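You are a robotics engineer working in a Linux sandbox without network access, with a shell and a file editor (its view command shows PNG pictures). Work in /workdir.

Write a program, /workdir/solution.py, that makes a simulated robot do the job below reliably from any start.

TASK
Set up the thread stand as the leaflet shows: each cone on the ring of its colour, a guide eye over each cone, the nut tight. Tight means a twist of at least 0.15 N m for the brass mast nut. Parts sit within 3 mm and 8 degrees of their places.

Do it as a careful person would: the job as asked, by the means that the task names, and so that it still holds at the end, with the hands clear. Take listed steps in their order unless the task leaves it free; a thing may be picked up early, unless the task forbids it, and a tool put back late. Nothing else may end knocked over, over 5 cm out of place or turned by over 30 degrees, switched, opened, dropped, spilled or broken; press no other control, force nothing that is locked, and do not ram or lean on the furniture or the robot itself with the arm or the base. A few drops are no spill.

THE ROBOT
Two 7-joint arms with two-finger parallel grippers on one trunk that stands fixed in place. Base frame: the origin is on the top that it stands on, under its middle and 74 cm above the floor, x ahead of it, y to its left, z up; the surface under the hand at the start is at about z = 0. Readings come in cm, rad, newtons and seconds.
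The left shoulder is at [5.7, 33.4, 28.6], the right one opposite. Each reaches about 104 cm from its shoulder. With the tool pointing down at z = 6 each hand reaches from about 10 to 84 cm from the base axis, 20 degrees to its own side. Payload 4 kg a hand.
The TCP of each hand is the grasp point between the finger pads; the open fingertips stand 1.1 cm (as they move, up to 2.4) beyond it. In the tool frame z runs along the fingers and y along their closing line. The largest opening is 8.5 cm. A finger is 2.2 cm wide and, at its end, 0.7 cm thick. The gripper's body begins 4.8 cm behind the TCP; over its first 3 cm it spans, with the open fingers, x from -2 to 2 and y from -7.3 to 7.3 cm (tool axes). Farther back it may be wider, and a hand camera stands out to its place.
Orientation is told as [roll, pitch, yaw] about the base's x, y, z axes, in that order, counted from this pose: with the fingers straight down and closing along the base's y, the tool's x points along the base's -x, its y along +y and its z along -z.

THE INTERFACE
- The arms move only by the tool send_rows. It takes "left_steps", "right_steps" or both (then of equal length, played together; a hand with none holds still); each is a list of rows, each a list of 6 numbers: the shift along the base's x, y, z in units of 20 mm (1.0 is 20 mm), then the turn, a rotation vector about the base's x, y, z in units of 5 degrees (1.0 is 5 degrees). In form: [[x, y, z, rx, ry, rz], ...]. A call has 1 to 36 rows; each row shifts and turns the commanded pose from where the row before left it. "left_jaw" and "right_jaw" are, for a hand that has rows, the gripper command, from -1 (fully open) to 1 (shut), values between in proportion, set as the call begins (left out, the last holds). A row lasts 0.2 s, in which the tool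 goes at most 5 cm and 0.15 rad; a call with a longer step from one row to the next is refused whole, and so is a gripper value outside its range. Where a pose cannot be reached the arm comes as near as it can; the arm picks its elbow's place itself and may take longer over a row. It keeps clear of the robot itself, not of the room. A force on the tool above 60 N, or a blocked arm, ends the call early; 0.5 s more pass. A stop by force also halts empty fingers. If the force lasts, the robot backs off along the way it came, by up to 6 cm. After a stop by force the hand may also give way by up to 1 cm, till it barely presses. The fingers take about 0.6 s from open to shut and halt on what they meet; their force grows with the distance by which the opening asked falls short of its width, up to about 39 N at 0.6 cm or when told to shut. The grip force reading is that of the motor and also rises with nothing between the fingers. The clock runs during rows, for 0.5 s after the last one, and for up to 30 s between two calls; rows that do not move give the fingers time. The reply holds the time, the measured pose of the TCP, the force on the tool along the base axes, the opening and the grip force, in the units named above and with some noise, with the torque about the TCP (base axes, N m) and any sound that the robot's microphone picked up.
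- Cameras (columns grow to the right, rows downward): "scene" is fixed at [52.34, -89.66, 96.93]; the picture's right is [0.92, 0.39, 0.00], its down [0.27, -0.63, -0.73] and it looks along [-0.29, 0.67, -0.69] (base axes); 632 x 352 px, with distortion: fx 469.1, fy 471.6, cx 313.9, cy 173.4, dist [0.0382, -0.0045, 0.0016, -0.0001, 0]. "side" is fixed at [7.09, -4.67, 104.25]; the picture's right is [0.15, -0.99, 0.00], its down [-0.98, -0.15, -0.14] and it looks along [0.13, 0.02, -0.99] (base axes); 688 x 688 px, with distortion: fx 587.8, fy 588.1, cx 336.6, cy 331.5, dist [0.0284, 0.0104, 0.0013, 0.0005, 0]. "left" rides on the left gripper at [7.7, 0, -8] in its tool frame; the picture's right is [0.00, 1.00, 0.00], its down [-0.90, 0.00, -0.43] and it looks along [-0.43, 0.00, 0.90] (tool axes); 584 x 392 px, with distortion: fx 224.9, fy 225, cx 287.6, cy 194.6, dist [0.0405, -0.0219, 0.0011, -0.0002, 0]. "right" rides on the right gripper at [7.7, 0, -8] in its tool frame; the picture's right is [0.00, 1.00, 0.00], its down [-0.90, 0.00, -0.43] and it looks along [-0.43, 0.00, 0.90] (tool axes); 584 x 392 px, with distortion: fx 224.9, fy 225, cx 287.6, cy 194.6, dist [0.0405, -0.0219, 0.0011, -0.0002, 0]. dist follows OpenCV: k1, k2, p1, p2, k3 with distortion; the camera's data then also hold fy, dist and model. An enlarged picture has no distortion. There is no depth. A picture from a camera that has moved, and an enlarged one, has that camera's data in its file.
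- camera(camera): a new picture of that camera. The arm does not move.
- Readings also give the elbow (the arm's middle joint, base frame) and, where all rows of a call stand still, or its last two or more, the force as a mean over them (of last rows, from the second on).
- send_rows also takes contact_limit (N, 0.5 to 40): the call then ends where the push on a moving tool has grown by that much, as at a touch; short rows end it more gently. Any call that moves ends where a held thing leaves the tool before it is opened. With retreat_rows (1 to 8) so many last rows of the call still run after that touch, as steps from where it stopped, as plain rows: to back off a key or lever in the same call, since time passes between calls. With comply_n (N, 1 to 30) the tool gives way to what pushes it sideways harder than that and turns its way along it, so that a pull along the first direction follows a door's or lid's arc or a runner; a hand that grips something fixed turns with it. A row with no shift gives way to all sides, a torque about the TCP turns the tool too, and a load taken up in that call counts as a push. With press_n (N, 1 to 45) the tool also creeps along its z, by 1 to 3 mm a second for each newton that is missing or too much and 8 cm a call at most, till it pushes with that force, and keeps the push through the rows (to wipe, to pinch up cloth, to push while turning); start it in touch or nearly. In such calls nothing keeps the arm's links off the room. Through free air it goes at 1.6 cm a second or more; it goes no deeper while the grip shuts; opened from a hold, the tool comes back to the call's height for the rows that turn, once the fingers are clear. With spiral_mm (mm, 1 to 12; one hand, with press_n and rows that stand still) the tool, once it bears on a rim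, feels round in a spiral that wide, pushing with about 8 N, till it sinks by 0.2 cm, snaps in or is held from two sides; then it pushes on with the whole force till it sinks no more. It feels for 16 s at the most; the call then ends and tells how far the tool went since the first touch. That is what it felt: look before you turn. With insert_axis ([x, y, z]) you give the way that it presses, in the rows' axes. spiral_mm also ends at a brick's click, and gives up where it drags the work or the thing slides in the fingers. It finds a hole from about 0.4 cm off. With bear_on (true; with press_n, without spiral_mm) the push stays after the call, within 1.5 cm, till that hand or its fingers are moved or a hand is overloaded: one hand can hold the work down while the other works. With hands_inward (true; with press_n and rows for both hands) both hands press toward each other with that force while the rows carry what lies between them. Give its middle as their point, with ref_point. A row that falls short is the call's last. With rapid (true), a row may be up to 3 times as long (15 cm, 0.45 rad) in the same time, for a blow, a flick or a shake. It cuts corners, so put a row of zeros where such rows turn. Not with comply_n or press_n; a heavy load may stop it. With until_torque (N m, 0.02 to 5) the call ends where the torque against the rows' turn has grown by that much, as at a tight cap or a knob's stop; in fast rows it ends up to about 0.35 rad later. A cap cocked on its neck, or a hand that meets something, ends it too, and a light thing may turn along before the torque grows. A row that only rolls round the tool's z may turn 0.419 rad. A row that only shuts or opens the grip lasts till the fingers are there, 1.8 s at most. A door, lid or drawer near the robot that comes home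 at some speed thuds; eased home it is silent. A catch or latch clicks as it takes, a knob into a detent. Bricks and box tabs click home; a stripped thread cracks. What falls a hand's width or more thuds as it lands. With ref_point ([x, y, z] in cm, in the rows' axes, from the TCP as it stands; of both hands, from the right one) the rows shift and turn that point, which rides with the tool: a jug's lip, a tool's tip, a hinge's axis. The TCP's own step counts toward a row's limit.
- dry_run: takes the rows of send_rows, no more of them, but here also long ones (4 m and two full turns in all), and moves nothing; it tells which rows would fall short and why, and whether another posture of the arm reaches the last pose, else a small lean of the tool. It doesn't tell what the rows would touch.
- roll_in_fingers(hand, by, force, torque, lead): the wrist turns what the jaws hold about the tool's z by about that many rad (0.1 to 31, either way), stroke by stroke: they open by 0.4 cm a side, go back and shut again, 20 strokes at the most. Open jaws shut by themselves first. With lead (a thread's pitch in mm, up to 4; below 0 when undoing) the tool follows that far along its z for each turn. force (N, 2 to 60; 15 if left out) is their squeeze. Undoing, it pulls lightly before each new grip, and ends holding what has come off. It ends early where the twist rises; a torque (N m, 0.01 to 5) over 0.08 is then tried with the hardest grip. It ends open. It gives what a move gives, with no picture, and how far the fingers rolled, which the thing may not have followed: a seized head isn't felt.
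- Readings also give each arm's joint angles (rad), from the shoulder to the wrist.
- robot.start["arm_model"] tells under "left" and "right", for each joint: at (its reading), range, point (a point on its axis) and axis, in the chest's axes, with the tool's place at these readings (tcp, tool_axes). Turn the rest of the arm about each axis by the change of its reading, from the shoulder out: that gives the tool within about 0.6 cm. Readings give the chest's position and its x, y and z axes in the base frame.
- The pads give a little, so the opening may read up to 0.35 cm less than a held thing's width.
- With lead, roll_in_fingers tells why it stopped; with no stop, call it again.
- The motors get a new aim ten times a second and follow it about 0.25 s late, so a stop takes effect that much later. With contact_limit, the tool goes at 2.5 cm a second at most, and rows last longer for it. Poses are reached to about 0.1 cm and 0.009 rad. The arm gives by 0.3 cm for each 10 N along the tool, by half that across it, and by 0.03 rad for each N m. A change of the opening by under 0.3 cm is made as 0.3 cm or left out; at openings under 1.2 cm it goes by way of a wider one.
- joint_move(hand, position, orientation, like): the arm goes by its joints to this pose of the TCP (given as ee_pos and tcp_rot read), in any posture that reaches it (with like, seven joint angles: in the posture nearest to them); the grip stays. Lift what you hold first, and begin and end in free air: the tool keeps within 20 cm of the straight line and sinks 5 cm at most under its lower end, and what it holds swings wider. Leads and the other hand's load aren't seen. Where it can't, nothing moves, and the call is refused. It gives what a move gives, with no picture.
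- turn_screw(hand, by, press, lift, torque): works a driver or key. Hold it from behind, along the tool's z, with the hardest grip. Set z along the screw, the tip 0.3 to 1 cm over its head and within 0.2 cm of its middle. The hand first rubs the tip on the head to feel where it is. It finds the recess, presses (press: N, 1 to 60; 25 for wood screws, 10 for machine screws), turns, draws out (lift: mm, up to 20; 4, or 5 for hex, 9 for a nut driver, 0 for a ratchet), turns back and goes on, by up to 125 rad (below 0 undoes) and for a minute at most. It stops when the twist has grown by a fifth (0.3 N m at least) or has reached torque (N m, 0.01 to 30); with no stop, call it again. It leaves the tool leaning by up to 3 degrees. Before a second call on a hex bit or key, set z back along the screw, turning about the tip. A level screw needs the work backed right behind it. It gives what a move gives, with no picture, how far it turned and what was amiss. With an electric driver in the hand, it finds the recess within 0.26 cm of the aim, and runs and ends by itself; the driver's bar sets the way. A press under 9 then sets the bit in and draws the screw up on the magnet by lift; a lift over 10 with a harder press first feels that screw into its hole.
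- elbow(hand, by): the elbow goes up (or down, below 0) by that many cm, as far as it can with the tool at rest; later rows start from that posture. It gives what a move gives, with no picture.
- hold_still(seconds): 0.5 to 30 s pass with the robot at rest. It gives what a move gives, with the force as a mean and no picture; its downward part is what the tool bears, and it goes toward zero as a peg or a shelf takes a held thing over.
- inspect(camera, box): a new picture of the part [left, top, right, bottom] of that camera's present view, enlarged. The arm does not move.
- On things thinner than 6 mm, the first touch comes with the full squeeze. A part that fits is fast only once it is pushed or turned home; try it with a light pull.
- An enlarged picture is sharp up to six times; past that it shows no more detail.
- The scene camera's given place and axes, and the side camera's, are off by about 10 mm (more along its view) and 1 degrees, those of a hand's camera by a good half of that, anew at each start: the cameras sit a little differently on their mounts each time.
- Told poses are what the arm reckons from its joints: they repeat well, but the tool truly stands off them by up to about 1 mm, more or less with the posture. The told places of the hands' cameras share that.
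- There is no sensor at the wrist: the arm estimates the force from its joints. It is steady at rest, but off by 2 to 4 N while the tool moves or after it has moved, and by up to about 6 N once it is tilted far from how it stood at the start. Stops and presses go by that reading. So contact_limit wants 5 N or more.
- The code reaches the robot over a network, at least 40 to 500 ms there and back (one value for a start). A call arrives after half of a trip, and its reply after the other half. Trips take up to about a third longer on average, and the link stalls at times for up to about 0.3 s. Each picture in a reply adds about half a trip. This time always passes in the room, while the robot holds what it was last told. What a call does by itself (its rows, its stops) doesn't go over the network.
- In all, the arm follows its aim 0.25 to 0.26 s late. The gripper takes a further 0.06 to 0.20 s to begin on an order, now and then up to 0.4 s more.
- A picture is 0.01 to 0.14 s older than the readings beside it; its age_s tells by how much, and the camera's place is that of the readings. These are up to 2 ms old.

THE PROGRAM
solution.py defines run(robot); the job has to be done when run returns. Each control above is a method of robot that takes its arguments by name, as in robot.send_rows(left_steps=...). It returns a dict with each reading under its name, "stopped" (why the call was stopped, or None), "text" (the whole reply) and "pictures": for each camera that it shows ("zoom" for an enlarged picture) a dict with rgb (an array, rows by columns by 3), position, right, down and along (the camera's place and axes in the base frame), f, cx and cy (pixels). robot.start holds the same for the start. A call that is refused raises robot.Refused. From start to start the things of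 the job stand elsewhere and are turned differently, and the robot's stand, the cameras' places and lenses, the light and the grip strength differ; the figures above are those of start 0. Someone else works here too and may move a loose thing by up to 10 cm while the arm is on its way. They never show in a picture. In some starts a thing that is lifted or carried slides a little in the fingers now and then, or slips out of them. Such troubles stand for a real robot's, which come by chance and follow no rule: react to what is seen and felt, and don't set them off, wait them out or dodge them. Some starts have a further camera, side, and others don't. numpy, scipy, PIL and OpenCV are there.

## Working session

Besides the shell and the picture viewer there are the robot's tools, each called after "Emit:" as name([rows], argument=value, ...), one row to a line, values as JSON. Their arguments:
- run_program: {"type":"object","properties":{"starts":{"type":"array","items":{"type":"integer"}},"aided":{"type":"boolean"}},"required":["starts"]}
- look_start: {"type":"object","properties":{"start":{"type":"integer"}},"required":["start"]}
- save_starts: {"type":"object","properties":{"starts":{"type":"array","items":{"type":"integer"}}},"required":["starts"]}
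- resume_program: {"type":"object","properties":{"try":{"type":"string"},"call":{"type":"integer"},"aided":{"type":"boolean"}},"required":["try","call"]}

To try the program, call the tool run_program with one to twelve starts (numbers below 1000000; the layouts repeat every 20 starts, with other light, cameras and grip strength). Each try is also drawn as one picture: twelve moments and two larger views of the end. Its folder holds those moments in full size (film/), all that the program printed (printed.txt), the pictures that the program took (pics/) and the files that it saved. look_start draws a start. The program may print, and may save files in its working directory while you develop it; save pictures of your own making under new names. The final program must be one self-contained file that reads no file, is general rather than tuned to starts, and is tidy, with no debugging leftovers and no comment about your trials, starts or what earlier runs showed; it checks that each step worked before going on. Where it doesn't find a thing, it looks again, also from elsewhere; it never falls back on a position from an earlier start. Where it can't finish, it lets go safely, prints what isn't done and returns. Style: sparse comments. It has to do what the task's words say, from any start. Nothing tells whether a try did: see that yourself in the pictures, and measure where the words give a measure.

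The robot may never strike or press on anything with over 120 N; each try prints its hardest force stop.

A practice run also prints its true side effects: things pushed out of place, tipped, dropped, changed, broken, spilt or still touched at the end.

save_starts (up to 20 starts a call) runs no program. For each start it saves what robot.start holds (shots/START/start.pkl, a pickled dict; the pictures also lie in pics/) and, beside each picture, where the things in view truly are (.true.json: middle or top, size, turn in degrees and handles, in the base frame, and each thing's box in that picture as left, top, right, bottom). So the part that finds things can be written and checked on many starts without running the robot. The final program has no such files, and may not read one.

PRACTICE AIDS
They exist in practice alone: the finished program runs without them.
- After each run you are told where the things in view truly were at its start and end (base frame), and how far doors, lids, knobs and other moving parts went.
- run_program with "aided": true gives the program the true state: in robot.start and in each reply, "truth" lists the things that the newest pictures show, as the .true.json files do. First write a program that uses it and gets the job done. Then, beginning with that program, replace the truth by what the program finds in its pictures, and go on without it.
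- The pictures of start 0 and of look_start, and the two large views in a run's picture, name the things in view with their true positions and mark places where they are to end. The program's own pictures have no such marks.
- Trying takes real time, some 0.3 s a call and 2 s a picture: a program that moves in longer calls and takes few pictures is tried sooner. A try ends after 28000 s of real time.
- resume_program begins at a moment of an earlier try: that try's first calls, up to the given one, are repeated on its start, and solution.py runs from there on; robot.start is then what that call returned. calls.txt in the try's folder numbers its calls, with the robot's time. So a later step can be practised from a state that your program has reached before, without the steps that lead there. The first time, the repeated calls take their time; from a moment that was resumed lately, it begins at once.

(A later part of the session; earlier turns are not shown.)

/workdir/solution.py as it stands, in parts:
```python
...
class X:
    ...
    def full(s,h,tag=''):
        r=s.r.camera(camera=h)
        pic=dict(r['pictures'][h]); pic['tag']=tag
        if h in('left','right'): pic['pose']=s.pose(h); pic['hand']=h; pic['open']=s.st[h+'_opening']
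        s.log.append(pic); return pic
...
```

```bash
cd /workdir; mkdir -p dev/src; cat > dev/src/a_head.py <<'E'
"""Set up the thread stand: washers, holders, cones, mast, guide and nut, in the leaflet's order.

Lengths are in cm, angles in rad. A hand's pose is (x, y, z, yaw, lean), lean being a turn about the closing line.
"""
from dataclasses import dataclass, field
from itertools import product

import cv2
import numpy as np
from scipy.optimize import least_squares
from scipy.spatial.transform import Rotation

HANDS = {"left": 1, "right": -1}
UP = np.array([0.0, 0.0, 1.0])
FINGERS_DOWN = np.diag([-1.0, 1.0, -1.0])
HAND_CAMERA = np.array([7.7, 0.0, -8.0])
THIRD = 2 * np.pi / 3
SIXTH = np.pi / 3

RING_COLOURS = ("blue", "red", "yellow")
DISC_TOP, DISC_RADIUS = 1.4, 9.4
RING_RADII = (2.2, 3.485)
PIN_CIRCLE, PIN_TOP = 5.4, 5.4
SOCKET_TOP, SOCKET_FLATS, SOCKET_RIM = 4.0, 1.226, 1.382
MAST_LENGTH, MAST_SHOULDER, MAST_FLATS, MAST_FOOT_IN_BLOCK = 18.65, 16.0, 1.2, 0.8
LEAFLET_WIDTH, LEAFLET_RUN, LEAFLET_HEIGHT, LEAFLET_DEPTH = 42.0, 14.2, 26.5, 19.3


class Trouble(Exception):
    """A step did not work."""


def heading(angle):
    return np.stack([np.cos(angle), np.sin(angle), np.zeros_like(angle, dtype=float)], -1)


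def wrap(angle, period=2 * np.pi):
    return (angle + period / 2) % period - period / 2


def apart(a, b):
    return float(np.hypot(a[0] - b[0], a[1] - b[1]))


def turn_matrix(vector):
    return Rotation.from_rotvec(vector).as_matrix()


def turn_between(start, end):
    return Rotation.from_matrix(end @ start.T).as_rotvec()


def tool_axes(pose):
    pose = np.asarray(pose, float)
    return Rotation.from_euler("yz", pose[..., [4, 3]]).as_matrix() @ FINGERS_DOWN


def finger_reach(opening):
    """How far the fingertips stand beyond the TCP."""
    return np.sqrt(5.68**2 - (opening / 2 - 0.55) ** 2) - 3.22


E
cat > dev/src/b_view.py <<'E'
# Pictures


class View:
    """A picture and its camera; `mount` corrects the told place and axes in the camera's own frame."""

    def __init__(self, picture, mount=None):
        self.rgb = cv2.GaussianBlur(np.asarray(picture["rgb"], np.float32), (0, 0), 0.7)
        self.size = np.array(self.rgb.shape[1::-1])
        self.focal = np.array([picture["f"], picture.get("fy", picture["f"])])
        self.middle = np.array([picture["cx"], picture["cy"]])
        self.lens = np.array(picture.get("dist", np.zeros(5)), float)
        self.told_place = np.array(picture["position"], float)
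        axes = np.column_stack([picture["right"], picture["down"], picture["along"]])
        self.told_axes = Rotation.from_matrix(axes).as_matrix()
        self.remount(np.zeros(6) if mount is None else mount)

    def remount(self, mount):
        self.place = self.told_place + self.told_axes @ mount[:3]
        self.axes = self.told_axes @ turn_matrix(mount[3:])
        return self

    def project(self, points):
        local = (np.asarray(points, float) - self.place) @ self.axes
        flat = local[..., :2] / np.maximum(local[..., 2:], 1e-3)
        if self.lens.any():
            k1, k2, p1, p2 = self.lens[:4]
            a, b = flat[..., 0], flat[..., 1]
            r2 = np.minimum(a * a + b * b, 3.0)
            gain = 1 + k1 * r2 + k2 * r2 * r2
            flat = np.stack([a * gain + 2 * p1 * a * b + p2 * (r2 + 2 * a * a),
                             b * gain + p1 * (r2 + 2 * b * b) + 2 * p2 * a * b], -1)
        return flat * self.focal + self.middle

    def on_level(self, pixels, z):
        flat = (np.asarray(pixels, float) - self.middle) / self.focal
        rays = np.concatenate([flat, np.ones(flat.shape[:-1] + (1,))], -1) @ self.axes.T
        return self.place + rays * (self.place[2] - z) / np.maximum(-rays[..., 2:], 0.05)

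    def inside(self, pixels, border=1):
        return ((pixels >= border) & (pixels <= self.size - 1 - border)).all(-1)

    def sample(self, pixels, image=None):
        """Image values at the pixels; NaN outside the picture."""
        image = self.rgb if image is None else image
        flat = np.clip(pixels, -9, 9999).astype(np.float32).reshape(-1, 2)
        padded = np.resize(flat, (-(-len(flat) // 512), 512, 2))
        values = cv2.remap(image, padded, None, cv2.INTER_LINEAR, borderValue=(np.nan,) * 4)
        return values.reshape((-1,) + image.shape[2:])[:len(flat)].reshape(pixels.shape[:-1] + image.shape[2:])

    def pixels_per_cm(self, point):
        return self.focal[0] / max((point - self.place) @ self.axes[:, 2], 1.0)


E
cat > dev/src/e_room.py <<'E'
# Clearances

ROBOT_POSTS = [(0, 0, 5.6, 0, 7), (3, 0, 3.8, 7, 17), (-2, 0, 4.2, 7, 17), (-7, 0, 4.5, 7, 17), (0, 0, 2.6, 0, 120),
               (6, 33, 5.0, 0, 20), (6, 33, 7.0, 21, 35), (6, -33, 5.0, 0, 20), (6, -33, 7.0, 21, 35)]


def hand_balls(opening):
    """Balls (x, y, z, radius) in the tool frame that fill the hand and wrist."""
    half, tip = opening / 2, finger_reach(opening)
    balls = [(0, 0, -7, 2.2), (0, 0, -11.5, 4.2), (0, 0, -16, 4.2), (0, 0, -21, 4.5), (0, 0, -26, 4.8),
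             (0, 0, -31, 6), (5.5, 0, -15, 2.4)]
    for side in (-1, 1):
        balls += [(0, 2.5 * side, -7, 2.2), (-4.2, side, -9.6, 1.6), (-4.2, side, -11, 1.6),
                  (6.8, 1.1 * side, -9.8, 1.9), (9.0, 1.1 * side, -8.8, 1.9), (5.5, 2.8 * side, -15, 2.4),
                  (0, (half + 0.75) * side, tip - 3.1, 1.2)]
        for x in (-1, 1):
            balls += [(0.75 * x, (half + 0.35) * side, tip - 0.35, 0.38), (0.4 * x, (half + 0.7) * side, tip - 1.6, 0.8),
                      (0.6 * x, (half + 1.85) * side, tip - 5.1, 1.3), (0.7 * x, 5.3 * side, -7, 1.5)]
    return np.array(balls)


@dataclass
class Obstacles:
    """Upright posts (x, y, radius, foot, top), balls (x, y, z, radius) and leaflets (x, y, yaw) backed by a wall."""
    posts: list
    balls: list
    leaflets: list

    def wall_gap(self, points):
        gaps = [LEAFLET_DEPTH - (points - [x, y, 0]) @ heading(yaw) for x, y, yaw in self.leaflets[:1]]
        return gaps[0] if gaps else np.full(points.shape[:-1], 99.0)

    def gap(self, points):
        x, y, z = np.moveaxis(points, -1, 0)
        gap = self.wall_gap(points) - 1.5
        for px, py, radius, foot, top in self.posts:
            out, over = np.hypot(x - px, y - py) - radius, np.maximum(z - top, foot - z if foot else -99)
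            gap = np.minimum(gap, np.where((out > 0) & (over > 0), np.hypot(out, over), np.maximum(out, over)))
        for ball in self.balls:
            gap = np.minimum(gap, np.linalg.norm(points - ball[:3], axis=-1) - ball[3])
        for px, py, yaw in self.leaflets:
            offset = points - [px, py, 0]
            depth, across = offset @ heading(yaw), np.abs(offset @ heading(yaw + np.pi / 2))
            face = (z * LEAFLET_RUN - depth * LEAFLET_HEIGHT) / np.hypot(LEAFLET_RUN, LEAFLET_HEIGHT)
            gap = np.minimum(gap, np.maximum.reduce([face, across - LEAFLET_WIDTH / 2, z - LEAFLET_HEIGHT]) - 1.0)
        return gap

    def clearance(self, poses, opening, load=()):
        """For each pose, the least gap of the hand and its load (balls about the TCP, upright) to anything."""
        poses, balls = np.atleast_2d(poses), hand_balls(opening)
        points = poses[:, None, :3] + np.einsum("nij,kj->nki", tool_axes(poses), balls[:, :3])
        gaps = self.gap(points) - balls[:, 3]
        bulky = balls[:, 3] > 1.4
        gaps[:, bulky] = np.minimum(gaps[:, bulky], points[:, bulky, 2] - balls[bulky, 3])
        if len(load):
            load = np.array(load)
            gaps = np.hstack([gaps, self.gap(poses[:, None, :3] + load[:, :3]) - load[:, 3]])
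        return gaps.min(1)


E
cat > dev/src/f_arm.py <<'E'
# Motion

WRIST_BACK = 31.0
WRIST_SPAN = (25.0, 71.5)
TWIST_RANGE = np.radians([8, 318])


class Rig:
    """The robot with its newest readings."""

    def __init__(self, robot):
        self.robot = robot
        self.readings = robot.start

    def call(self, control, **arguments):
        try:
            reply = getattr(self.robot, control)(**arguments)
        except self.robot.Refused as refusal:
            raise Trouble(f"{control} was refused: {refusal}") from refusal
        if "left_ee_pos" in reply:
            self.readings = reply
        return reply


class Arm:
    def __init__(self, rig, name):
        self.rig, self.name, self.side = rig, name, HANDS[name]
        start = rig.robot.start
        self.shoulder = np.add(start["chest position"], start["arm_model"][name]["point"][1])
        self.lens = start["pictures"][name]
        self.mount = np.zeros(6)
        self.calibrated = False
        self.aim, self.aim_axes = self.place, self.axes

    def read(self, what):
        return np.array(self.rig.readings[f"{self.name}_{what}"], float)

    @property
    def place(self):
        return self.read("ee_pos")

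    @property
    def axes(self):
        return Rotation.from_euler("xyz", self.read("tcp_rot")).as_matrix() @ FINGERS_DOWN

    @property
    def opening(self):
        return float(self.read("opening"))

    @property
    def pose(self):
        """The commanded pose."""
        yaw = np.arctan2(-self.aim_axes[0, 1], self.aim_axes[1, 1])
        lean = np.arctan2(-self.aim_axes[:, 2] @ heading(yaw), -self.aim_axes[2, 2])
        return np.r_[self.aim, yaw, lean]

    def balls(self):
        """Balls that fill the arm as it stands."""
        elbow, wrist = self.read("elbow"), self.place - WRIST_BACK * self.axes[:, 2]
        links = np.vstack([np.linspace(self.shoulder, elbow, 6)[1:], np.linspace(elbow, wrist, 5)[1:]])
        hand = np.linspace(wrist, self.place - 6 * self.axes[:, 2], 4)
        return [np.r_[point, 7.0] for point in links] + [np.r_[point, 10.0] for point in hand]

    def to_polar(self, poses):
        """(radius, bearing, z, twist, lean) about the shoulder; the last joint bounds the twist."""
        poses = np.asarray(poses, float)
        dx, dy = poses[..., 0] - self.shoulder[0], poses[..., 1] - self.shoulder[1]
        bearing = np.arctan2(dy, dx)
        twist = (self.side * (poses[..., 3] - bearing) + 0.3) % (2 * np.pi) - 0.3
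        return np.stack([np.hypot(dx, dy), bearing, poses[..., 2], twist, poses[..., 4]], -1)

    def from_polar(self, polar):
        radius, bearing, z, twist, lean = np.moveaxis(np.asarray(polar, float), -1, 0)
        return np.stack([self.shoulder[0] + radius * np.cos(bearing), self.shoulder[1] + radius * np.sin(bearing),
                         z, bearing + self.side * twist, lean], -1)

    def reach_margin(self, poses):
        poses = np.atleast_2d(poses)
        span = np.linalg.norm(poses[:, :3] - WRIST_BACK * tool_axes(poses)[:, :, 2] - self.shoulder, axis=1)
        return np.minimum(span - WRIST_SPAN[0], WRIST_SPAN[1] - span)

    def can_take(self, poses):
        twist = self.to_polar(np.atleast_2d(poses))[:, 3]
        return (self.reach_margin(poses) > 0) & (twist >= TWIST_RANGE[0]) & (twist <= TWIST_RANGE[1])

    def trace(self, corners):
        """Poses a row apart along a line through polar corners."""
        poses = []
        for start, end in zip(corners, corners[1:]):
            fine = self.from_polar(np.linspace(start, end, 9))
            shift = np.linalg.norm(np.diff(fine[:, :3], axis=0), axis=1).max() * 8
            turn = np.hypot(*(fine[-1, 3:] - fine[0, 3:]))
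            if shift > 0.02 or turn > 0.002:
                poses.append(self.from_polar(np.linspace(start, end, int(max(shift / 3.5, turn / 0.135)) + 2)[1:]))
        return np.vstack(poses) if poses else self.from_polar(corners[-1:])

    def routes(self, goal, obstacles, opening, load, floor):
        """Ways to the goal that rise, swing round the shoulder and come down: clear and short ones first."""
        start, end = self.to_polar(self.pose), self.to_polar(goal)
        expected = np.pi - 0.3 - self.read("joint angles")[6]
        start[3] = expected + wrap(start[3] - expected)
        wanted = min(3.0, *(obstacles.clearance([self.pose, goal], opening, load) - 0.2))
        lowest = max(start[2], end[2], floor)
        ranked = []
        for rise, radius, timing in product((0, 4, 9, 16, 24), (None, 30, 24, 19, 38), (0.5, 0, 1)):
            first, last = start.copy(), end.copy()
            first[2] = last[2] = lowest + rise
            out, back = first.copy(), last.copy()
            if radius:
                out[0] = back[0] = radius
            if timing == 0.5:
                middle = [out, back]
            else:
                turned = (out if timing == 0 else back).copy()
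                turned[3:] = (back if timing == 0 else out)[3:]
                middle = [out, turned, back]
            path = self.trace([start, first, *middle, last, end])
            gap = obstacles.clearance(path, opening, load).min()
            short = min(self.reach_margin(path).min() - min(0, *self.reach_margin([self.pose, goal])), 0)
            cost = len(path) + 60 * max(wanted - gap, 0) - 40 * short
            if gap > min(wanted, 0.3):
                ranked.append((cost, len(ranked), path))
                if len(ranked) == 1 and cost == len(path):
                    yield ranked.pop()[2]
        yield from (path for _, _, path in sorted(ranked)[:5])

    def rows(self, poses, start=None):
        places = np.vstack([self.aim if start is None else start[:3], np.asarray(poses)[:, :3]])
        axes = [self.aim_axes if start is None else tool_axes(start), *tool_axes(poses)]
        turns = np.degrees([turn_between(a, b) for a, b in zip(axes, axes[1:])])
        return np.hstack([np.diff(places, axis=0) / 2, turns / 5]).tolist()

    def falls_short(self, poses):
        picks = np.unique(np.linspace(0, len(poses) - 1, 36).round().astype(int))
        reply = self.rig.call("dry_run", **{f"{self.name}_steps": self.rows(poses[picks])})
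        dbg("    dry", self.name, reply["text"][:230]) if "fall short" in reply["text"] else None
        return "fall short" in reply["text"]

    def follow(self, poses, opening=None, **options):
        """Send the hand through the poses; False if it was stopped or fell short."""
        poses = np.atleast_2d(poses)
        if opening is not None:
            options[f"{self.name}_jaw"] = float(np.clip(1 - opening / 4.25, -1, 1))
        for first in range(0, len(poses), 36):
            leg, origin = poses[first:first + 36], self.aim
            reply = self.rig.call("send_rows", **{f"{self.name}_steps": self.rows(leg)}, **options)
            self.aim, self.aim_axes = leg[-1, :3].copy(), tool_axes(leg[-1])
            miss, twist = self.place - self.aim, turn_between(self.aim_axes, self.axes)
            dbg("    move", self.name, leg[-1], "miss", miss, twist * 1000, "F", self.read("contact_force"), "o", self.opening, "q", self.read("joint angles"), "wall %.0f" % WALL(self.read("elbow")), (reply["stopped"] or "")[:90], reply.get("sound", ""))
            if reply["stopped"] or np.linalg.norm(miss) > 0.6 or np.linalg.norm(twist) > 0.04:
                self.resync(origin if "contact_limit" in options else None)
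                return False
            self.aim = self.aim + 0.2 * miss
            self.aim_axes = turn_matrix(0.2 * twist) @ self.aim_axes
        return True

    def resync(self, origin=None):
        """After a stop the commanded pose is where the tool got to, on the line from `origin` if it kept to one."""
        place = self.place
        if origin is not None and np.linalg.norm(self.aim - origin) > 0.01:
            along = (self.aim - origin) / np.linalg.norm(self.aim - origin)
            on_line = origin + along * ((place - origin) @ along)
            if np.linalg.norm(on_line - place) < 0.3 and np.linalg.norm(turn_between(self.aim_axes, self.axes)) < 0.02:
                self.aim = on_line
                return
        self.aim, self.aim_axes = place, self.axes

    def line(self, goal, step=2.5):
        start = self.pose
        change = np.array(goal, float) - start
        change[3] = wrap(change[3])
        count = int(max(np.linalg.norm(change[:3]) / step, np.hypot(*change[3:]) / 0.12)) + 1
        return start + np.linspace(0, 1, count + 1)[1:, None] * change

    def slide(self, goal, step=2.5, **options):
        return self.follow(self.line(goal, step), **options)

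    def shift_to(self, z, step=2.5, **options):
        goal = self.pose
        goal[2] = z
        return self.slide(goal, step, **options)

    def set_jaws(self, opening):
        rows = 3 + int(abs(opening - self.opening) / 2.5)
        self.follow([self.pose] * rows, opening)

    def travel(self, goal, obstacles, load=(), floor=0.0, then=None, opening=None):
        """Go to the goal by a clear route from which the poses `then` are in reach as well."""
        width = max(self.opening, opening or 0)
        refused = 0
        for path in self.routes(np.asarray(goal, float), obstacles, width, load, floor):
            if not self.falls_short(path if then is None else np.vstack([path, then])):
                return self.follow(path, opening)
            refused += 1
            if refused == 3:
                break
        return False

    def camera_pose(self, camera, yaw, lean=0.0):
        """The pose that puts the hand's camera at a point."""
        pose = np.array([0, 0, 0, yaw, lean], float)
        pose[:3] = camera - tool_axes(pose) @ HAND_CAMERA
        return pose

    def picture(self, box=None):
        if box is None:
            return View(self.rig.call("camera", camera=self.name)["pictures"][self.name], self.mount)
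        return View(self.rig.call("inspect", camera=self.name, box=[int(v) for v in box])["pictures"]["zoom"], self.mount)

    def look_at(self, points, margin):
        """An enlarged picture of the points with `margin` cm around them."""
        told = np.column_stack([[0, 1, 0], [-0.9026, 0, -0.4305], [-0.4305, 0, 0.9026]])
        right, down, along = (self.axes @ told).T
        view = View(dict(self.lens, position=self.place + self.axes @ HAND_CAMERA, right=right, down=down, along=along),
                    self.mount)
        points = np.atleast_2d(points)
        pixels, pad = view.project(points), margin * view.pixels_per_cm(points.mean(0))
        low, high = pixels.min(0) - pad, pixels.max(0) + pad
        half = view.size / 2 * np.clip(((high - low) / view.size).max(), 1 / 6, 1)
        middle = np.clip((low + high) / 2, half, view.size - half)
        return self.picture([*np.ceil(middle - half), *np.floor(middle + half)])


E
cat > dev/src/y_dbg.py <<'E'
import pickle, time
WALL = lambda p: 99
def dbg(*a):
    print(*[np.array2string(np.asarray(x, float), precision=2, suppress_small=True, separator=",").replace(" ", "") if isinstance(x, np.ndarray) else x for x in a])
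E
cat > dev/collect.py <<'E'
def run(robot):
    global WALL
    rig=Rig(robot); arms={n:Arm(rig,n) for n in HANDS}
    truth=robot.start['truth']
    if isinstance(truth,dict): truth=truth.get('things',truth)
    base=[t for t in truth if t['name']=='thread stand base'][0]['centre']
    lf=[t for t in truth if t['name']=='leaflet']
    lf=min(lf,key=lambda t:apart(t['centre'],base)) if lf else dict(centre=[63.5,44,0],yaw=-90)
    yaw=np.radians(lf['yaw']+90); c=np.array(lf['centre'])-9.65*heading(yaw)
    def obst(arm): return Obstacles(ROBOT_POSTS,[b for a in arms.values() if a is not arm for b in a.balls()],[(c[0],c[1],yaw)])
    WALL=obst(None).wall_gap
    log=[]
    class Rec:
        Refused=robot.Refused; start=robot.start
        def __getattr__(s,k):
            def f(**kw):
                r=getattr(robot,k)(**kw)
                for cam,p in r.get('pictures',{}).items():
                    q=dict(p); q['rgb']=cv2.imencode('.png',p['rgb'])[1]; log.append(dict(pic=q,cam=kw.get('camera'),tag=tag,truth=r.get('truth')))
                return r
            return f
    rig.robot=Rec()
    for tag,pose in (('front',(31,18,42,0,0)),('back',(25,19,36,0,np.radians(16)))):
        for a in sorted(arms.values(),key=lambda a:a.side*a.place[1]):
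            g=np.array(pose,float); g[1]*=a.side
            print(tag,a.name,a.travel(g,obst(a),floor=36))
        for a in arms.values():
            a.picture()
            for x,y in product((0,182,365),(0,105)): a.picture([x,y,x+219,y+147])
        if tag=='front':
            for cam in robot.start['pictures']:
                if cam not in HANDS: rig.call('camera',camera=cam)
    pickle.dump(dict(log=log,truth=truth),open('log.pkl','wb'))
    print('.'*2000)
E
cat dev/src/{a_head,b_view,e_room,f_arm,y_dbg}.py dev/collect.py | sed "s/    print('.'\*2000)//" > solution.py
```

```text
(no output)
```

Emit:
run_program(starts=[25,26,39], aided=true)

```text
start 25: the program ran to its end; ended at 24 s after 39 calls; force stops 0; side effects: none; picture: runs/006_start25/film.png
truly, at the start (base frame, cm): thread stand base middle [27.8, 10.2, 2.7], turned -134.0 degrees; felt washer middle [12.9, 20.5, 0.4], turned -39.0 degrees; cone holder middle [11.0, 3.4, 1.7], turned 134.0 degrees; felt washer middle [36.0, 29.1, 0.4], turned -107.0 degrees; cone holder middle [-8.0, 10.5, 1.7], turned -168.0 degrees; felt washer middle [29.5, 42.3, 0.4], turned 52.0 degrees; cone holder middle [8.6, -3.7, 1.7], turned -92.0 degrees; blue thread cone middle [49.5, 16.4, 5.0], turned -15.0 degrees; red thread cone middle [45.4, 6.4, 5.0], turned 121.0 degrees; yellow thread cone middle [51.6, 27.9, 5.0], turned 118.0 degrees; stand mast middle [35.7, -3.2, 10.1], turned -145.0 degrees; thread guide middle [2.1, -16.2, 0.8], turned -110.0 degrees; brass mast nut middle [2.0, 12.1, 0.7], turned 46.0 degrees; leaflet middle [48.3, -13.0, 13.3], turned -135.0 degrees; mast block middle [35.7, -3.2, 1.8], turned -145.0 degrees; green thread cone middle [21.9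, -17.7, 5.0], turned 45.0 degrees
truly, at the end (base frame, cm): thread stand base middle [27.8, 10.2, 2.7], turned -134.0 degrees; felt washer middle [12.9, 20.5, 0.4], turned -39.0 degrees; cone holder middle [11.0, 3.4, 1.7], turned 134.0 degrees; felt washer middle [36.0, 29.1, 0.4], turned -107.0 degrees; cone holder middle [-8.0, 10.5, 1.7], turned -168.0 degrees; felt washer middle [29.5, 42.3, 0.4], turned 52.0 degrees; cone holder middle [8.6, -3.7, 1.7], turned -92.0 degrees; blue thread cone middle [49.5, 16.4, 5.0], turned -15.0 degrees; red thread cone middle [45.4, 6.4, 5.0], turned 121.0 degrees; yellow thread cone middle [51.6, 27.9, 5.0], turned 118.0 degrees; stand mast middle [35.7, -3.2, 10.1], turned -145.0 degrees; thread guide middle [2.1, -16.2, 0.8], turned -110.0 degrees; brass mast nut middle [2.0, 12.1, 0.7], turned 46.0 degrees; green thread cone middle [21.9, -17.7, 5.0], turned 45.0 degrees; leaflet middle [48.3, -13.0, 13.3], turned -135.0 degrees; mast block middle [35.7, -3.2, 1.8], turned -145.0 degrees
    move right [31.,-18.,42.,0.,0.] miss [-0.02,0.01,-0.03] [2.,-2.,-2.] F [-0.2,0.7,0.9] o 8.51 q [0.61,-0.06,0.07,1.55,0.,1.64,2.6] wall 25  
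front right True
    move left [38.6,25.23,42.,2.14,0.] miss [-0.04,0.01,-0.03] [2.18,-2.17,-2.62] F [2.1,-1.2,-0.3] o 8.51 q [0.42,0.04,0.2,1.45,-0.01,1.64,0.78] wall 70  
    move left [31.,18.,42.,0.,0.] miss [-0.04,-0.03,0.] [2.,5.,-2.] F [1.4,0.2,0.5] o 8.51 q [0.55,-0.05,0.01,1.54,0.,1.65,2.61] wall 74  
front left True
    move right [25.,-19.,36.,0.,0.28] miss [-0.03,0.01,-0.01] [-2.88,-0.25,0.83] F [-1.6,2.2,1.1] o 8.51 q [0.57,-0.01,0.1,1.73,-0.12,1.67,2.68] wall 25  
back right True
    move left [25.,19.,36.,0.,0.28] miss [-0.02,0.02,-0.05] [-2.88,1.75,-2.17] F [1.8,0.3,-1.1] o 8.51 q [0.5,-0.01,0.04,1.74,-0.13,1.66,2.69] wall 72  
back left True

start 26: the program ran to its end; ended at 30 s after 39 calls; force stops 0; side effects: none; picture: runs/006_start26/film.png
truly, at the start (base frame, cm): thread stand base middle [26.3, 42.7, 2.7], turned -97.0 degrees; felt washer middle [17.9, 82.1, 0.4], turned -71.0 degrees; cone holder middle [46.2, 30.9, 1.7], turned 2.0 degrees; felt washer middle [10.0, 64.8, 0.4], turned 177.0 degrees; cone holder middle [17.4, 28.6, 1.7], turned -97.0 degrees; felt washer middle [50.4, 70.9, 0.4], turned -100.0 degrees; cone holder middle [18.7, 20.7, 1.7], turned 65.0 degrees; blue thread cone middle [33.6, 64.5, 5.0], turned 139.0 degrees; red thread cone middle [38.1, 8.2, 5.0], turned 179.0 degrees; yellow thread cone middle [32.5, 78.5, 5.0], turned -25.0 degrees; stand mast middle [43.8, 39.0, 10.1], turned -79.0 degrees; thread guide middle [30.4, 21.9, 0.8], turned -54.0 degrees; brass mast nut middle [10.9, 10.2, 0.7], turned -73.0 degrees; leaflet middle [62.7, 42.9, 13.3], turned -90.0 degrees; hip section middle [37.7, -9.5, 1.2], turned -102.0 degrees; mast block middle [43.8, 39.0, 1.8],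 turned -79.0 degrees
truly, at the end (base frame, cm): thread stand base middle [26.3, 42.7, 2.7], turned -97.0 degrees; felt washer middle [17.9, 82.1, 0.4], turned -71.0 degrees; cone holder middle [46.2, 30.9, 1.7], turned 2.0 degrees; felt washer middle [10.0, 64.8, 0.4], turned 177.0 degrees; cone holder middle [17.4, 28.6, 1.7], turned -97.0 degrees; felt washer middle [50.4, 70.9, 0.4], turned -100.0 degrees; cone holder middle [18.7, 20.7, 1.7], turned 65.0 degrees; blue thread cone middle [33.6, 64.5, 5.0], turned 139.0 degrees; red thread cone middle [38.1, 8.2, 5.0], turned 179.0 degrees; yellow thread cone middle [32.5, 78.5, 5.0], turned -25.0 degrees; stand mast middle [43.8, 39.0, 10.1], turned -79.0 degrees; thread guide middle [30.4, 21.9, 0.8], turned -54.0 degrees; brass mast nut middle [10.9, 10.2, 0.7], turned -73.0 degrees; form plate middle [26.5, -22.5, 1.3], turned -84.0 degrees; chest section middle [27.8, -9.5, 1.2], turned -79.0 degrees; belly section middle [36.1, -22.0, 1.2], turned -95.0 degrees
    move right [31.,-18.,42.,0.,0.] miss [-0.08,-0.08,0.04] [2.,-2.,0.] F [1.1,1.4,-0.1] o 8.52 q [0.54,-0.06,0.01,1.55,0.,1.64,2.61] wall 68  
front right True
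    move left [38.29,25.1,42.,2.14,0.] miss [0.03,0.01,0.03] [3.6,-0.08,-2.96] F [1.6,-1.4,1.7] o 8.52 q [0.47,0.04,0.24,1.46,-0.01,1.65,0.78] wall 64  
    move left [31.,18.,42.,-0.,0.] miss [-0.06,-0.02,0.03] [0.,2.,-2.] F [1.3,-1.,1.8] o 8.52 q [0.6,-0.05,0.06,1.55,0.,1.65,2.6] wall 68  
front left True
    move left [25.,19.,36.,0.,0.28] miss [0.01,0.,-0.03] [-1.93,-2.25,-3.45] F [1.2,-1.1,1.6] o 8.52 q [0.55,-0.01,0.09,1.74,-0.12,1.66,2.68] wall 66  
back left True
    move right [25.,-19.,36.,0.,0.28] miss [0.04,-0.02,-0.01] [1.92,1.75,1.45] F [1.9,1.5,-0.1] o 8.52 q [0.5,-0.,0.04,1.73,-0.13,1.67,2.68] wall 66  
back right True

start 39: the program ran to its end; ended at 23 s after 39 calls; force stops 0; side effects: none; picture: runs/006_start39/film.png
truly, at the start (base frame, cm): thread stand base middle [33.3, -17.6, 2.7], turned -46.0 degrees; felt washer middle [18.8, -8.0, 0.4], turned 43.0 degrees; cone holder middle [41.5, -48.8, 1.7], turned -55.0 degrees; felt washer middle [1.3, -16.4, 0.4], turned -115.0 degrees; cone holder middle [48.6, -31.8, 1.7], turned 99.0 degrees; felt washer middle [14.9, 2.5, 0.4], turned 64.0 degrees; cone holder middle [53.0, -24.6, 1.7], turned -88.0 degrees; blue thread cone middle [30.7, 7.3, 5.0], turned -31.0 degrees; red thread cone middle [36.4, 1.2, 5.0], turned 44.0 degrees; yellow thread cone middle [20.5, 19.7, 5.0], turned 21.0 degrees; stand mast middle [45.1, -6.8, 10.1], turned -30.0 degrees; thread guide middle [27.3, -42.9, 0.8], turned -56.0 degrees; brass mast nut middle [13.6, -24.6, 0.7], turned -134.0 degrees; leaflet middle [56.9, 3.9, 13.3], turned -44.0 degrees; mast block middle [45.1, -6.8, 1.8], turned -30.0 degrees; chest section middle [68.8, -57.8, 1.2], turned -34.0 degrees
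truly, at the end (base frame, cm): thread stand base middle [33.3, -17.6, 2.7], turned -46.0 degrees; felt washer middle [18.8, -8.0, 0.4], turned 43.0 degrees; cone holder middle [41.5, -48.8, 1.7], turned -55.0 degrees; felt washer middle [1.3, -16.4, 0.4], turned -115.0 degrees; cone holder middle [48.6, -31.8, 1.7], turned 99.0 degrees; felt washer middle [14.9, 2.5, 0.4], turned 64.0 degrees; cone holder middle [53.0, -24.6, 1.7], turned -88.0 degrees; blue thread cone middle [30.7, 7.3, 5.0], turned -31.0 degrees; red thread cone middle [36.4, 1.2, 5.0], turned 44.0 degrees; yellow thread cone middle [20.5, 19.7, 5.0], turned 21.0 degrees; stand mast middle [45.1, -6.8, 10.1], turned -30.0 degrees; thread guide middle [27.3, -42.9, 0.8], turned -56.0 degrees; brass mast nut middle [13.6, -24.6, 0.7], turned -134.0 degrees; mast block middle [45.1, -6.8, 1.8], turned -30.0 degrees; leaflet middle [56.9, 3.9, 13.3], turned -44.0 degrees
    move left [31.,18.,42.,-0.,0.] miss [-0.01,-0.02,-0.01] [-2.,-2.,-0.] F [-1.7,-0.1,2.1] o 8.53 q [0.15,-0.05,-0.35,1.54,-0.02,1.64,2.63] wall 25  
front left True
    move right [41.53,-28.69,42.,-2.27,0.] miss [-0.11,0.04,0.01] [-3.7,1.82,1.37] F [0.5,-0.7,0.5] o 8.53 q [-0.18,0.12,-0.36,1.38,0.04,1.66,0.7] wall 69  
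    move right [31.,-18.,42.,0.,0.] miss [-0.06,0.03,-0.01] [1.,-2.,2.] F [-0.3,0.3,0.9] o 8.53 q [-0.06,-0.05,-0.55,1.54,-0.03,1.64,2.65] wall 74  
front right True
    move right [25.,-19.,36.,0.,0.28] miss [-0.07,0.,-0.11] [-0.96,1.75,-1.72] F [0.2,-0.5,1.4] o 8.53 q [-0.06,0.01,-0.53,1.72,-0.12,1.66,2.67] wall 72  
back right True
    move left [25.,19.,36.,0.,0.28] miss [0.01,-0.03,-0.01] [4.81,-2.26,-2.37] F [-1.1,0.8,1.1] o 8.53 q [0.14,0.01,-0.33,1.72,-0.12,1.67,2.68] wall 23  
back left True
```

```bash
cd /workdir; cat >> dev/src/y_dbg.py <<'E'
import builtins, io
_LOG = io.StringIO()
def dbg(*a):
    builtins.print(*[np.array2string(np.asarray(x, float), precision=2, suppress_small=True, separator=",", max_line_width=999).replace(" ", "") if isinstance(x, np.ndarray) else x for x in a], file=_LOG)
    open("dbg.txt", "w").write(_LOG.getvalue())
E
sed -i "s/print(tag,a.name,a.travel(g,obst(a),floor=36))/a.travel(g,obst(a),floor=36) or print('no way',tag,a.name)/; /print('.'\*2000)/d" dev/collect.py
cat dev/src/{a_head,b_view,e_room,f_arm,y_dbg}.py dev/collect.py > solution.py
```

```text
(no output)
```

Emit:
run_program(starts=[40,61,83,104,127,152,173,194], aided=true)

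```text
start 40: the program ran to its end; ended at 12 s after 38 calls; force stops 0; side effects: none; picture: runs/007_start40/film.png
truly, at the start (base frame, cm): thread stand base middle [26.5, 0.2, 2.7], turned -90.0 degrees; felt washer middle [10.2, 9.8, 0.4], turned 77.0 degrees; cone holder middle [23.0, -13.9, 1.7], turned 24.0 degrees; felt washer middle [24.8, 34.6, 0.4], turned 28.0 degrees; cone holder middle [11.6, -7.1, 1.7], turned -178.0 degrees; felt washer middle [0.6, 21.9, 0.4], turned 103.0 degrees; cone holder middle [22.3, -36.5, 1.7], turned 140.0 degrees; blue thread cone middle [38.4, 25.8, 5.0], turned -104.0 degrees; red thread cone middle [41.5, -12.5, 5.0], turned 90.0 degrees; yellow thread cone middle [38.8, 17.2, 5.0], turned 83.0 degrees; stand mast middle [41.4, -3.4, 10.1], turned -91.0 degrees; thread guide middle [33.5, -22.5, 0.8], turned -91.0 degrees; brass mast nut middle [26.9, 15.7, 0.7], turned 12.0 degrees; leaflet middle [58.3, -11.4, 13.3], turned -91.0 degrees; green thread cone middle [43.0, -22.0, 5.0], turned 90.0 degrees; mast block middle [41.4, -3.4, 1.8], turned -91.0 degrees
truly, at the end (base frame, cm): thread stand base middle [26.5, 0.2, 2.7], turned -90.0 degrees; felt washer middle [10.2, 9.8, 0.4], turned 77.0 degrees; cone holder middle [23.0, -13.9, 1.7], turned 24.0 degrees; felt washer middle [24.8, 34.6, 0.4], turned 28.0 degrees; cone holder middle [11.6, -7.1, 1.7], turned -178.0 degrees; felt washer middle [0.6, 21.9, 0.4], turned 103.0 degrees; cone holder middle [22.3, -36.5, 1.7], turned 140.0 degrees; blue thread cone middle [38.4, 25.8, 5.0], turned -104.0 degrees; red thread cone middle [41.5, -12.5, 5.0], turned 90.0 degrees; yellow thread cone middle [38.8, 17.2, 5.0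], turned 83.0 degrees; stand mast middle [41.4, -3.4, 10.1], turned -91.0 degrees; thread guide middle [33.5, -22.5, 0.8], turned -91.0 degrees; brass mast nut middle [26.9, 15.7, 0.7], turned 12.0 degrees; green thread cone middle [43.0, -22.0, 5.0], turned 90.0 degrees; mast block middle [41.4, -3.4, 1.8], turned -91.0 degrees; leaflet middle [58.3, -11.4, 13.3], turned -91.0 degrees

start 61: the program ran to its end; ended at 14 s after 38 calls; force stops 0; side effects: none; picture: runs/007_start61/film.png
truly, at the start (base frame, cm): thread stand base middle [24.6, -7.2, 2.7], turned 178.0 degrees; felt washer middle [30.4, 33.2, 0.4], turned 25.0 degrees; cone holder middle [29.8, 9.7, 1.7], turned 60.0 degrees; felt washer middle [20.8, 14.0, 0.4], turned 162.0 degrees; cone holder middle [18.9, -33.7, 1.7], turned -75.0 degrees; felt washer middle [50.8, 23.0, 0.4], turned -42.0 degrees; cone holder middle [26.9, -28.7, 1.7], turned -154.0 degrees; blue thread cone middle [39.8, 20.4, 5.0], turned -73.0 degrees; red thread cone middle [47.2, -16.1, 5.0], turned -124.0 degrees; yellow thread cone middle [46.2, 4.3, 5.0], turned 50.0 degrees; stand mast middle [39.3, -5.4, 10.1], turned -93.0 degrees; thread guide middle [38.2, -29.9, 0.8], turned -65.0 degrees; brass mast nut middle [15.2, 6.5, 0.7], turned 64.0 degrees; green thread cone middle [48.0, -27.0, 5.0], turned 90.0 degrees; leaflet middle [63.8, -7.1, 13.3], turned -91.0 degrees; mast block middle [39.3, -5.4, 1.8], turned -93.0 degrees
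truly, at the end (base frame, cm): thread stand base middle [24.6, -7.2, 2.7], turned 178.0 degrees; felt washer middle [30.4, 33.2, 0.4], turned 25.0 degrees; cone holder middle [29.8, 9.7, 1.7], turned 60.0 degrees; felt washer middle [20.8, 14.0, 0.4], turned 162.0 degrees; cone holder middle [18.9, -33.7, 1.7], turned -75.0 degrees; felt washer middle [50.8, 23.0, 0.4], turned -42.0 degrees; cone holder middle [26.9, -28.7, 1.7], turned -154.0 degrees; blue thread cone middle [39.8, 20.4, 5.0], turned -73.0 degrees; red thread cone middle [47.2, -16.1, 5.0], turned -124.0 degrees; yellow thread cone middle [46.2, 4.3, 5.0], turned 50.0 degrees; stand mast middle [39.3, -5.4, 10.1], turned -93.0 degrees; thread guide middle [38.2, -29.9, 0.8], turned -65.0 degrees; brass mast nut middle [15.2, 6.5, 0.7], turned 64.0 degrees; green thread cone middle [48.0, -27.0, 5.0], turned 90.0 degrees; mast block middle [39.3, -5.4, 1.8], turned -93.0 degrees

start 83: the program ran to its end; ended at 32 s after 39 calls; force stops 0; side effects: none; picture: runs/007_start83/film.png
truly, at the start (base frame, cm): thread stand base middle [24.2, 6.2, 2.7], turned -89.0 degrees; felt washer middle [17.5, 28.3, 0.4], turned 29.0 degrees; cone holder middle [13.4, -17.7, 1.7], turned -90.0 degrees; felt washer middle [28.1, 25.5, 0.4], turned -20.0 degrees; cone holder middle [33.7, -8.4, 1.7], turned 156.0 degrees; felt washer middle [28.9, 39.4, 0.4], turned 19.0 degrees; cone holder middle [13.4, -10.1, 1.7], turned -97.0 degrees; blue thread cone middle [40.4, 30.2, 5.0], turned -41.0 degrees; red thread cone middle [25.0, -10.4, 5.0], turned -82.0 degrees; yellow thread cone middle [40.0, 17.7, 5.0], turned 13.0 degrees; stand mast middle [42.2, 5.6, 10.1], turned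 -87.0 degrees; thread guide middle [31.5, -22.7, 0.8], turned -55.0 degrees; brass mast nut middle [5.8, 12.8, 0.7], turned -68.0 degrees; mast block middle [42.2, 5.6, 1.8], turned -87.0 degrees; leaflet middle [58.2, 6.8, 13.3], turned -91.0 degrees; green thread cone middle [43.0, -17.0, 5.0], turned 90.0 degrees
truly, at the end (base frame, cm): thread stand base middle [24.2, 6.2, 2.7], turned -89.0 degrees; felt washer middle [17.5, 28.3, 0.4], turned 29.0 degrees; cone holder middle [13.4, -17.7, 1.7], turned -90.0 degrees; felt washer middle [28.1, 25.5, 0.4], turned -20.0 degrees; cone holder middle [33.7, -8.4, 1.7], turned 156.0 degrees; felt washer middle [28.9, 39.4, 0.4], turned 19.0 degrees; cone holder middle [13.4, -10.1, 1.7], turned -97.0 degrees; blue thread cone middle [40.4, 30.2, 5.0], turned -41.0 degrees; red thread cone middle [25.0, -10.4, 5.0], turned -82.0 degrees; yellow thread cone middle [40.0, 17.7, 5.0], turned 13.0 degrees; stand mast middle [42.2, 5.6, 10.1], turned -87.0 degrees; thread guide middle [31.5, -22.7, 0.8], turned -55.0 degrees; brass mast nut middle [5.8, 12.8, 0.7], turned -68.0 degrees; green thread cone middle [43.0, -17.0, 5.0], turned 90.0 degrees; mast block middle [42.2, 5.6, 1.8], turned -87.0 degrees; leaflet middle [58.2, 6.8, 13.3], turned -91.0 degrees

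start 104: the program ran to its end; ended at 12 s after 38 calls; force stops 0; side effects: none; picture: runs/007_start104/film.png
truly, at the start (base frame, cm): thread stand base middle [25.6, -9.2, 2.7], turned -94.0 degrees; felt washer middle [36.4, 8.5, 0.4], turned 49.0 degrees; cone holder middle [25.9, -30.6, 1.7], turned -75.0 degrees; felt washer middle [27.8, 21.3, 0.4], turned 136.0 degrees; cone holder middle [30.1, -39.6, 1.7], turned -9.0 degrees; felt washer middle [13.4, 11.5, 0.4], turned -92.0 degrees; cone holder middle [19.5, -32.4, 1.7], turned -106.0 degrees; blue thread cone middle [48.6, 16.2, 5.0], turned -61.0 degrees; red thread cone middle [46.0, -22.9, 5.0], turned 124.0 degrees; yellow thread cone middle [36.9, 20.7, 5.0], turned -3.0 degrees; stand mast middle [47.2, -9.1, 10.1], turned -106.0 degrees; thread guide middle [18.4, -47.9, 0.8], turned -87.0 degrees; brass mast nut middle [44.9, -1.7, 0.7], turned 104.0 degrees; green thread cone middle [48.0, -32.0, 5.0], turned 90.0 degrees; leaflet middle [63.6, -11.0, 13.3], turned -90.0 degrees; mast block middle [47.2, -9.1, 1.8], turned -106.0 degrees
truly, at the end (base frame, cm): thread stand base middle [25.6, -9.2, 2.7], turned -94.0 degrees; felt washer middle [36.4, 8.5, 0.4], turned 49.0 degrees; cone holder middle [25.9, -30.6, 1.7], turned -75.0 degrees; felt washer middle [27.8, 21.3, 0.4], turned 136.0 degrees; cone holder middle [30.1, -39.6, 1.7], turned -9.0 degrees; felt washer middle [13.4, 11.5, 0.4], turned -92.0 degrees; cone holder middle [19.5, -32.4, 1.7], turned -106.0 degrees; blue thread cone middle [48.6, 16.2, 5.0], turned -61.0 degrees; red thread cone middle [46.0, -22.9, 5.0], turned 124.0 degrees; yellow thread cone middle [36.9, 20.7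, 5.0], turned -3.0 degrees; stand mast middle [47.2, -9.1, 10.1], turned -106.0 degrees; thread guide middle [18.4, -47.9, 0.8], turned -87.0 degrees; brass mast nut middle [44.9, -1.7, 0.7], turned 104.0 degrees; green thread cone middle [48.0, -32.0, 5.0], turned 90.0 degrees; mast block middle [47.2, -9.1, 1.8], turned -106.0 degrees

start 127: the program ran to its end; ended at 14 s after 38 calls; force stops 0; side effects: none; picture: runs/007_start127/film.png
truly, at the start (base frame, cm): thread stand base middle [27.4, -10.3, 2.7], turned -89.0 degrees; felt washer middle [45.2, 11.7, 0.4], turned 10.0 degrees; cone holder middle [8.9, -42.8, 1.7], turned 31.0 degrees; felt washer middle [25.8, 13.7, 0.4], turned -11.0 degrees; cone holder middle [7.8, -17.7, 1.7], turned -112.0 degrees; felt washer middle [37.0, 10.6, 0.4], turned -106.0 degrees; cone holder middle [20.3, -35.4, 1.7], turned 133.0 degrees; blue thread cone middle [36.7, 18.8, 5.0], turned 101.0 degrees; red thread cone middle [45.7, -45.5, 5.0], turned 154.0 degrees; yellow thread cone middle [47.6, -1.3, 5.0], turned -45.0 degrees; stand mast middle [45.9, -12.2, 10.1], turned -65.0 degrees; thread guide middle [33.6, -35.4, 0.8], turned -22.0 degrees; brass mast nut middle [32.4, 3.3, 0.7], turned 36.0 degrees; green thread cone middle [48.0, -32.0, 5.0], turned 90.0 degrees; leaflet middle [63.3, -11.0, 13.3], turned -91.0 degrees; mast block middle [45.9, -12.2, 1.8], turned -65.0 degrees
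truly, at the end (base frame, cm): thread stand base middle [27.4, -10.3, 2.7], turned -89.0 degrees; felt washer middle [45.2, 11.7, 0.4], turned 10.0 degrees; cone holder middle [8.9, -42.8, 1.7], turned 31.0 degrees; felt washer middle [25.8, 13.7, 0.4], turned -11.0 degrees; cone holder middle [7.8, -17.7, 1.7], turned -112.0 degrees; felt washer middle [37.0, 10.6, 0.4], turned -106.0 degrees; cone holder middle [20.3, -35.4, 1.7], turned 133.0 degrees; blue thread cone middle [36.7, 18.8, 5.0], turned 101.0 degrees; red thread cone middle [45.7, -45.5, 5.0], turned 154.0 degrees; yellow thread cone middle [47.6, -1.3, 5.0], turned -45.0 degrees; stand mast middle [45.9, -12.2, 10.1], turned -65.0 degrees; thread guide middle [33.6, -35.4, 0.8], turned -22.0 degrees; brass mast nut middle [32.4, 3.3, 0.7], turned 36.0 degrees; mast block middle [45.9, -12.2, 1.8], turned -65.0 degrees; green thread cone middle [48.0, -32.0, 5.0], turned 90.0 degrees

start 152: the program ran to its end; ended at 23 s after 38 calls; force stops 0; side effects: none; picture: runs/007_start152/film.png
truly, at the start (base frame, cm): thread stand base middle [30.5, -5.0, 2.7], turned -90.0 degrees; felt washer middle [44.1, 14.8, 0.4], turned 111.0 degrees; cone holder middle [20.2, -35.3, 1.7], turned 119.0 degrees; felt washer middle [9.7, 20.3, 0.4], turned -78.0 degrees; cone holder middle [26.4, -20.0, 1.7], turned -87.0 degrees; felt washer middle [24.8, 12.7, 0.4], turned -163.0 degrees; cone holder middle [15.1, -21.3, 1.7], turned 24.0 degrees; blue thread cone middle [34.2, 13.7, 5.0], turned 6.0 degrees; red thread cone middle [47.5, -16.2, 5.0], turned 87.0 degrees; yellow thread cone middle [56.6, 17.7, 5.0], turned -100.0 degrees; stand mast middle [45.8, -7.1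, 10.1], turned -72.0 degrees; thread guide middle [34.8, -33.0, 0.8], turned -85.0 degrees; brass mast nut middle [41.4, -19.7, 0.7], turned -8.0 degrees; green thread cone middle [48.0, -27.0, 5.0], turned 90.0 degrees; leaflet middle [64.0, -9.2, 13.3], turned -89.0 degrees; mast block middle [45.8, -7.1, 1.8], turned -72.0 degrees
truly, at the end (base frame, cm): thread stand base middle [30.5, -5.0, 2.7], turned -90.0 degrees; felt washer middle [44.1, 14.8, 0.4], turned 111.0 degrees; cone holder middle [20.2, -35.3, 1.7], turned 119.0 degrees; felt washer middle [9.7, 20.3, 0.4], turned -78.0 degrees; cone holder middle [26.4, -20.0, 1.7], turned -87.0 degrees; felt washer middle [24.8, 12.7, 0.4], turned -163.0 degrees; cone holder middle [15.1, -21.3, 1.7], turned 24.0 degrees; blue thread cone middle [34.2, 13.7, 5.0], turned 6.0 degrees; red thread cone middle [47.5, -16.2, 5.0], turned 87.0 degrees; yellow thread cone middle [56.6, 17.7, 5.0], turned -100.0 degrees; stand mast middle [45.8, -7.1, 10.1], turned -72.0 degrees; thread guide middle [34.8, -33.0, 0.8], turned -85.0 degrees; brass mast nut middle [41.4, -19.7, 0.7], turned -8.0 degrees; green thread cone middle [48.0, -27.0, 5.0], turned 90.0 degrees; mast block middle [45.8, -7.1, 1.8], turned -72.0 degrees

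start 173: the program ran to its end; ended at 30 s after 38 calls; force stops 0; side effects: none; picture: runs/007_start173/film.png
truly, at the start (base frame, cm): thread stand base middle [17.8, 8.8, 2.7], turned -90.0 degrees; felt washer middle [16.1, 34.2, 0.4], turned 67.0 degrees; cone holder middle [9.5, -15.6, 1.7], turned -77.0 degrees; felt washer middle [18.6, 24.8, 0.4], turned -169.0 degrees; cone holder middle [0.8, -14.3, 1.7], turned 96.0 degrees; felt washer middle [30.4, 28.3, 0.4], turned -45.0 degrees; cone holder middle [35.4, -27.0, 1.7], turned 170.0 degrees; blue thread cone middle [38.5, 19.5, 5.0], turned 88.0 degrees; red thread cone middle [37.4, -2.3, 5.0], turned 11.0 degrees; yellow thread cone middle [32.8, 38.7, 5.0], turned 154.0 degrees; stand mast middle [36.7, 9.5, 10.1], turned -115.0 degrees; thread guide middle [22.8, -10.8, 0.8], turned -55.0 degrees; brass mast nut middle [20.0, -28.4, 0.7], turned 160.0 degrees; green thread cone middle [38.0, -12.0, 5.0], turned 90.0 degrees; leaflet middle [53.7, 6.1, 13.3], turned -91.0 degrees; mast block middle [36.7, 9.5, 1.8], turned -115.0 degrees
truly, at the end (base frame, cm): thread stand base middle [17.8, 8.8, 2.7], turned -90.0 degrees; felt washer middle [16.1, 34.2, 0.4], turned 67.0 degrees; cone holder middle [9.5, -15.6, 1.7], turned -77.0 degrees; felt washer middle [18.6, 24.8, 0.4], turned -169.0 degrees; cone holder middle [0.8, -14.3, 1.7], turned 96.0 degrees; felt washer middle [30.4, 28.3, 0.4], turned -45.0 degrees; cone holder middle [35.4, -27.0, 1.7], turned 170.0 degrees; blue thread cone middle [38.5, 19.5, 5.0], turned 88.0 degrees; red thread cone middle [37.4, -2.3, 5.0], turned 11.0 degrees; yellow thread cone middle [32.8, 38.7, 5.0], turned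 154.0 degrees; stand mast middle [36.7, 9.5, 10.1], turned -115.0 degrees; thread guide middle [22.8, -10.8, 0.8], turned -55.0 degrees; brass mast nut middle [20.0, -28.4, 0.7], turned 160.0 degrees; green thread cone middle [38.0, -12.0, 5.0], turned 90.0 degrees; mast block middle [36.7, 9.5, 1.8], turned -115.0 degrees; leaflet middle [53.7, 6.1, 13.3], turned -91.0 degrees
truly, parts that move: light switch rocker turns from -7 (shut) to 7 (open) degrees: 7 at the start, 7 to 7 on the way, 7 at the end

start 194: the program ran to its end; ended at 17 s after 38 calls; force stops 0; side effects: none; picture: runs/007_start194/film.png
truly, at the start (base frame, cm): thread stand base middle [26.6, -11.3, 2.7], turned 88.0 degrees; felt washer middle [40.4, 13.2, 0.4], turned -149.0 degrees; cone holder middle [20.9, -26.2, 1.7], turned -14.0 degrees; felt washer middle [33.0, 4.4, 0.4], turned 157.0 degrees; cone holder middle [40.3, -46.2, 1.7], turned 15.0 degrees; felt washer middle [5.4, 10.0, 0.4], turned -102.0 degrees; cone holder middle [41.4, -19.3, 1.7], turned 100.0 degrees; blue thread cone middle [28.9, 13.6, 5.0], turned -126.0 degrees; red thread cone middle [32.8, -28.2, 5.0], turned -94.0 degrees; yellow thread cone middle [40.9, -2.4, 5.0], turned -90.0 degrees; stand mast middle [41.7, -11.3, 10.1], turned -103.0 degrees; thread guide middle [10.5, -45.1, 0.8], turned 91.0 degrees; brass mast nut middle [12.5, 2.8, 0.7], turned -85.0 degrees; green thread cone middle [43.0, -32.0, 5.0], turned 90.0 degrees; leaflet middle [57.7, -9.7, 13.3], turned -90.0 degrees; mast block middle [41.7, -11.3, 1.8], turned -103.0 degrees
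truly, at the end (base frame, cm): thread stand base middle [26.6, -11.3, 2.7], turned 88.0 degrees; felt washer middle [40.4, 13.2, 0.4], turned -149.0 degrees; cone holder middle [20.9, -26.2, 1.7], turned -14.0 degrees; felt washer middle [33.0, 4.4, 0.4], turned 157.0 degrees; cone holder middle [40.3, -46.2, 1.7], turned 15.0 degrees; felt washer middle [5.4, 10.0, 0.4], turned -102.0 degrees; cone holder middle [41.4, -19.3, 1.7], turned 100.0 degrees; blue thread cone middle [28.9, 13.6, 5.0], turned -126.0 degrees; red thread cone middle [32.8, -28.2, 5.0], turned -94.0 degrees; yellow thread cone middle [40.9, -2.4, 5.0], turned -90.0 degrees; stand mast middle [41.7, -11.3, 10.1], turned -103.0 degrees; thread guide middle [10.5, -45.1, 0.8], turned 91.0 degrees; brass mast nut middle [12.5, 2.8, 0.7], turned -85.0 degrees; green thread cone middle [43.0, -32.0, 5.0], turned 90.0 degrees; mast block middle [41.7, -11.3, 1.8], turned -103.0 degrees; leaflet middle [57.7, -9.7, 13.3], turned -90.0 degrees
```

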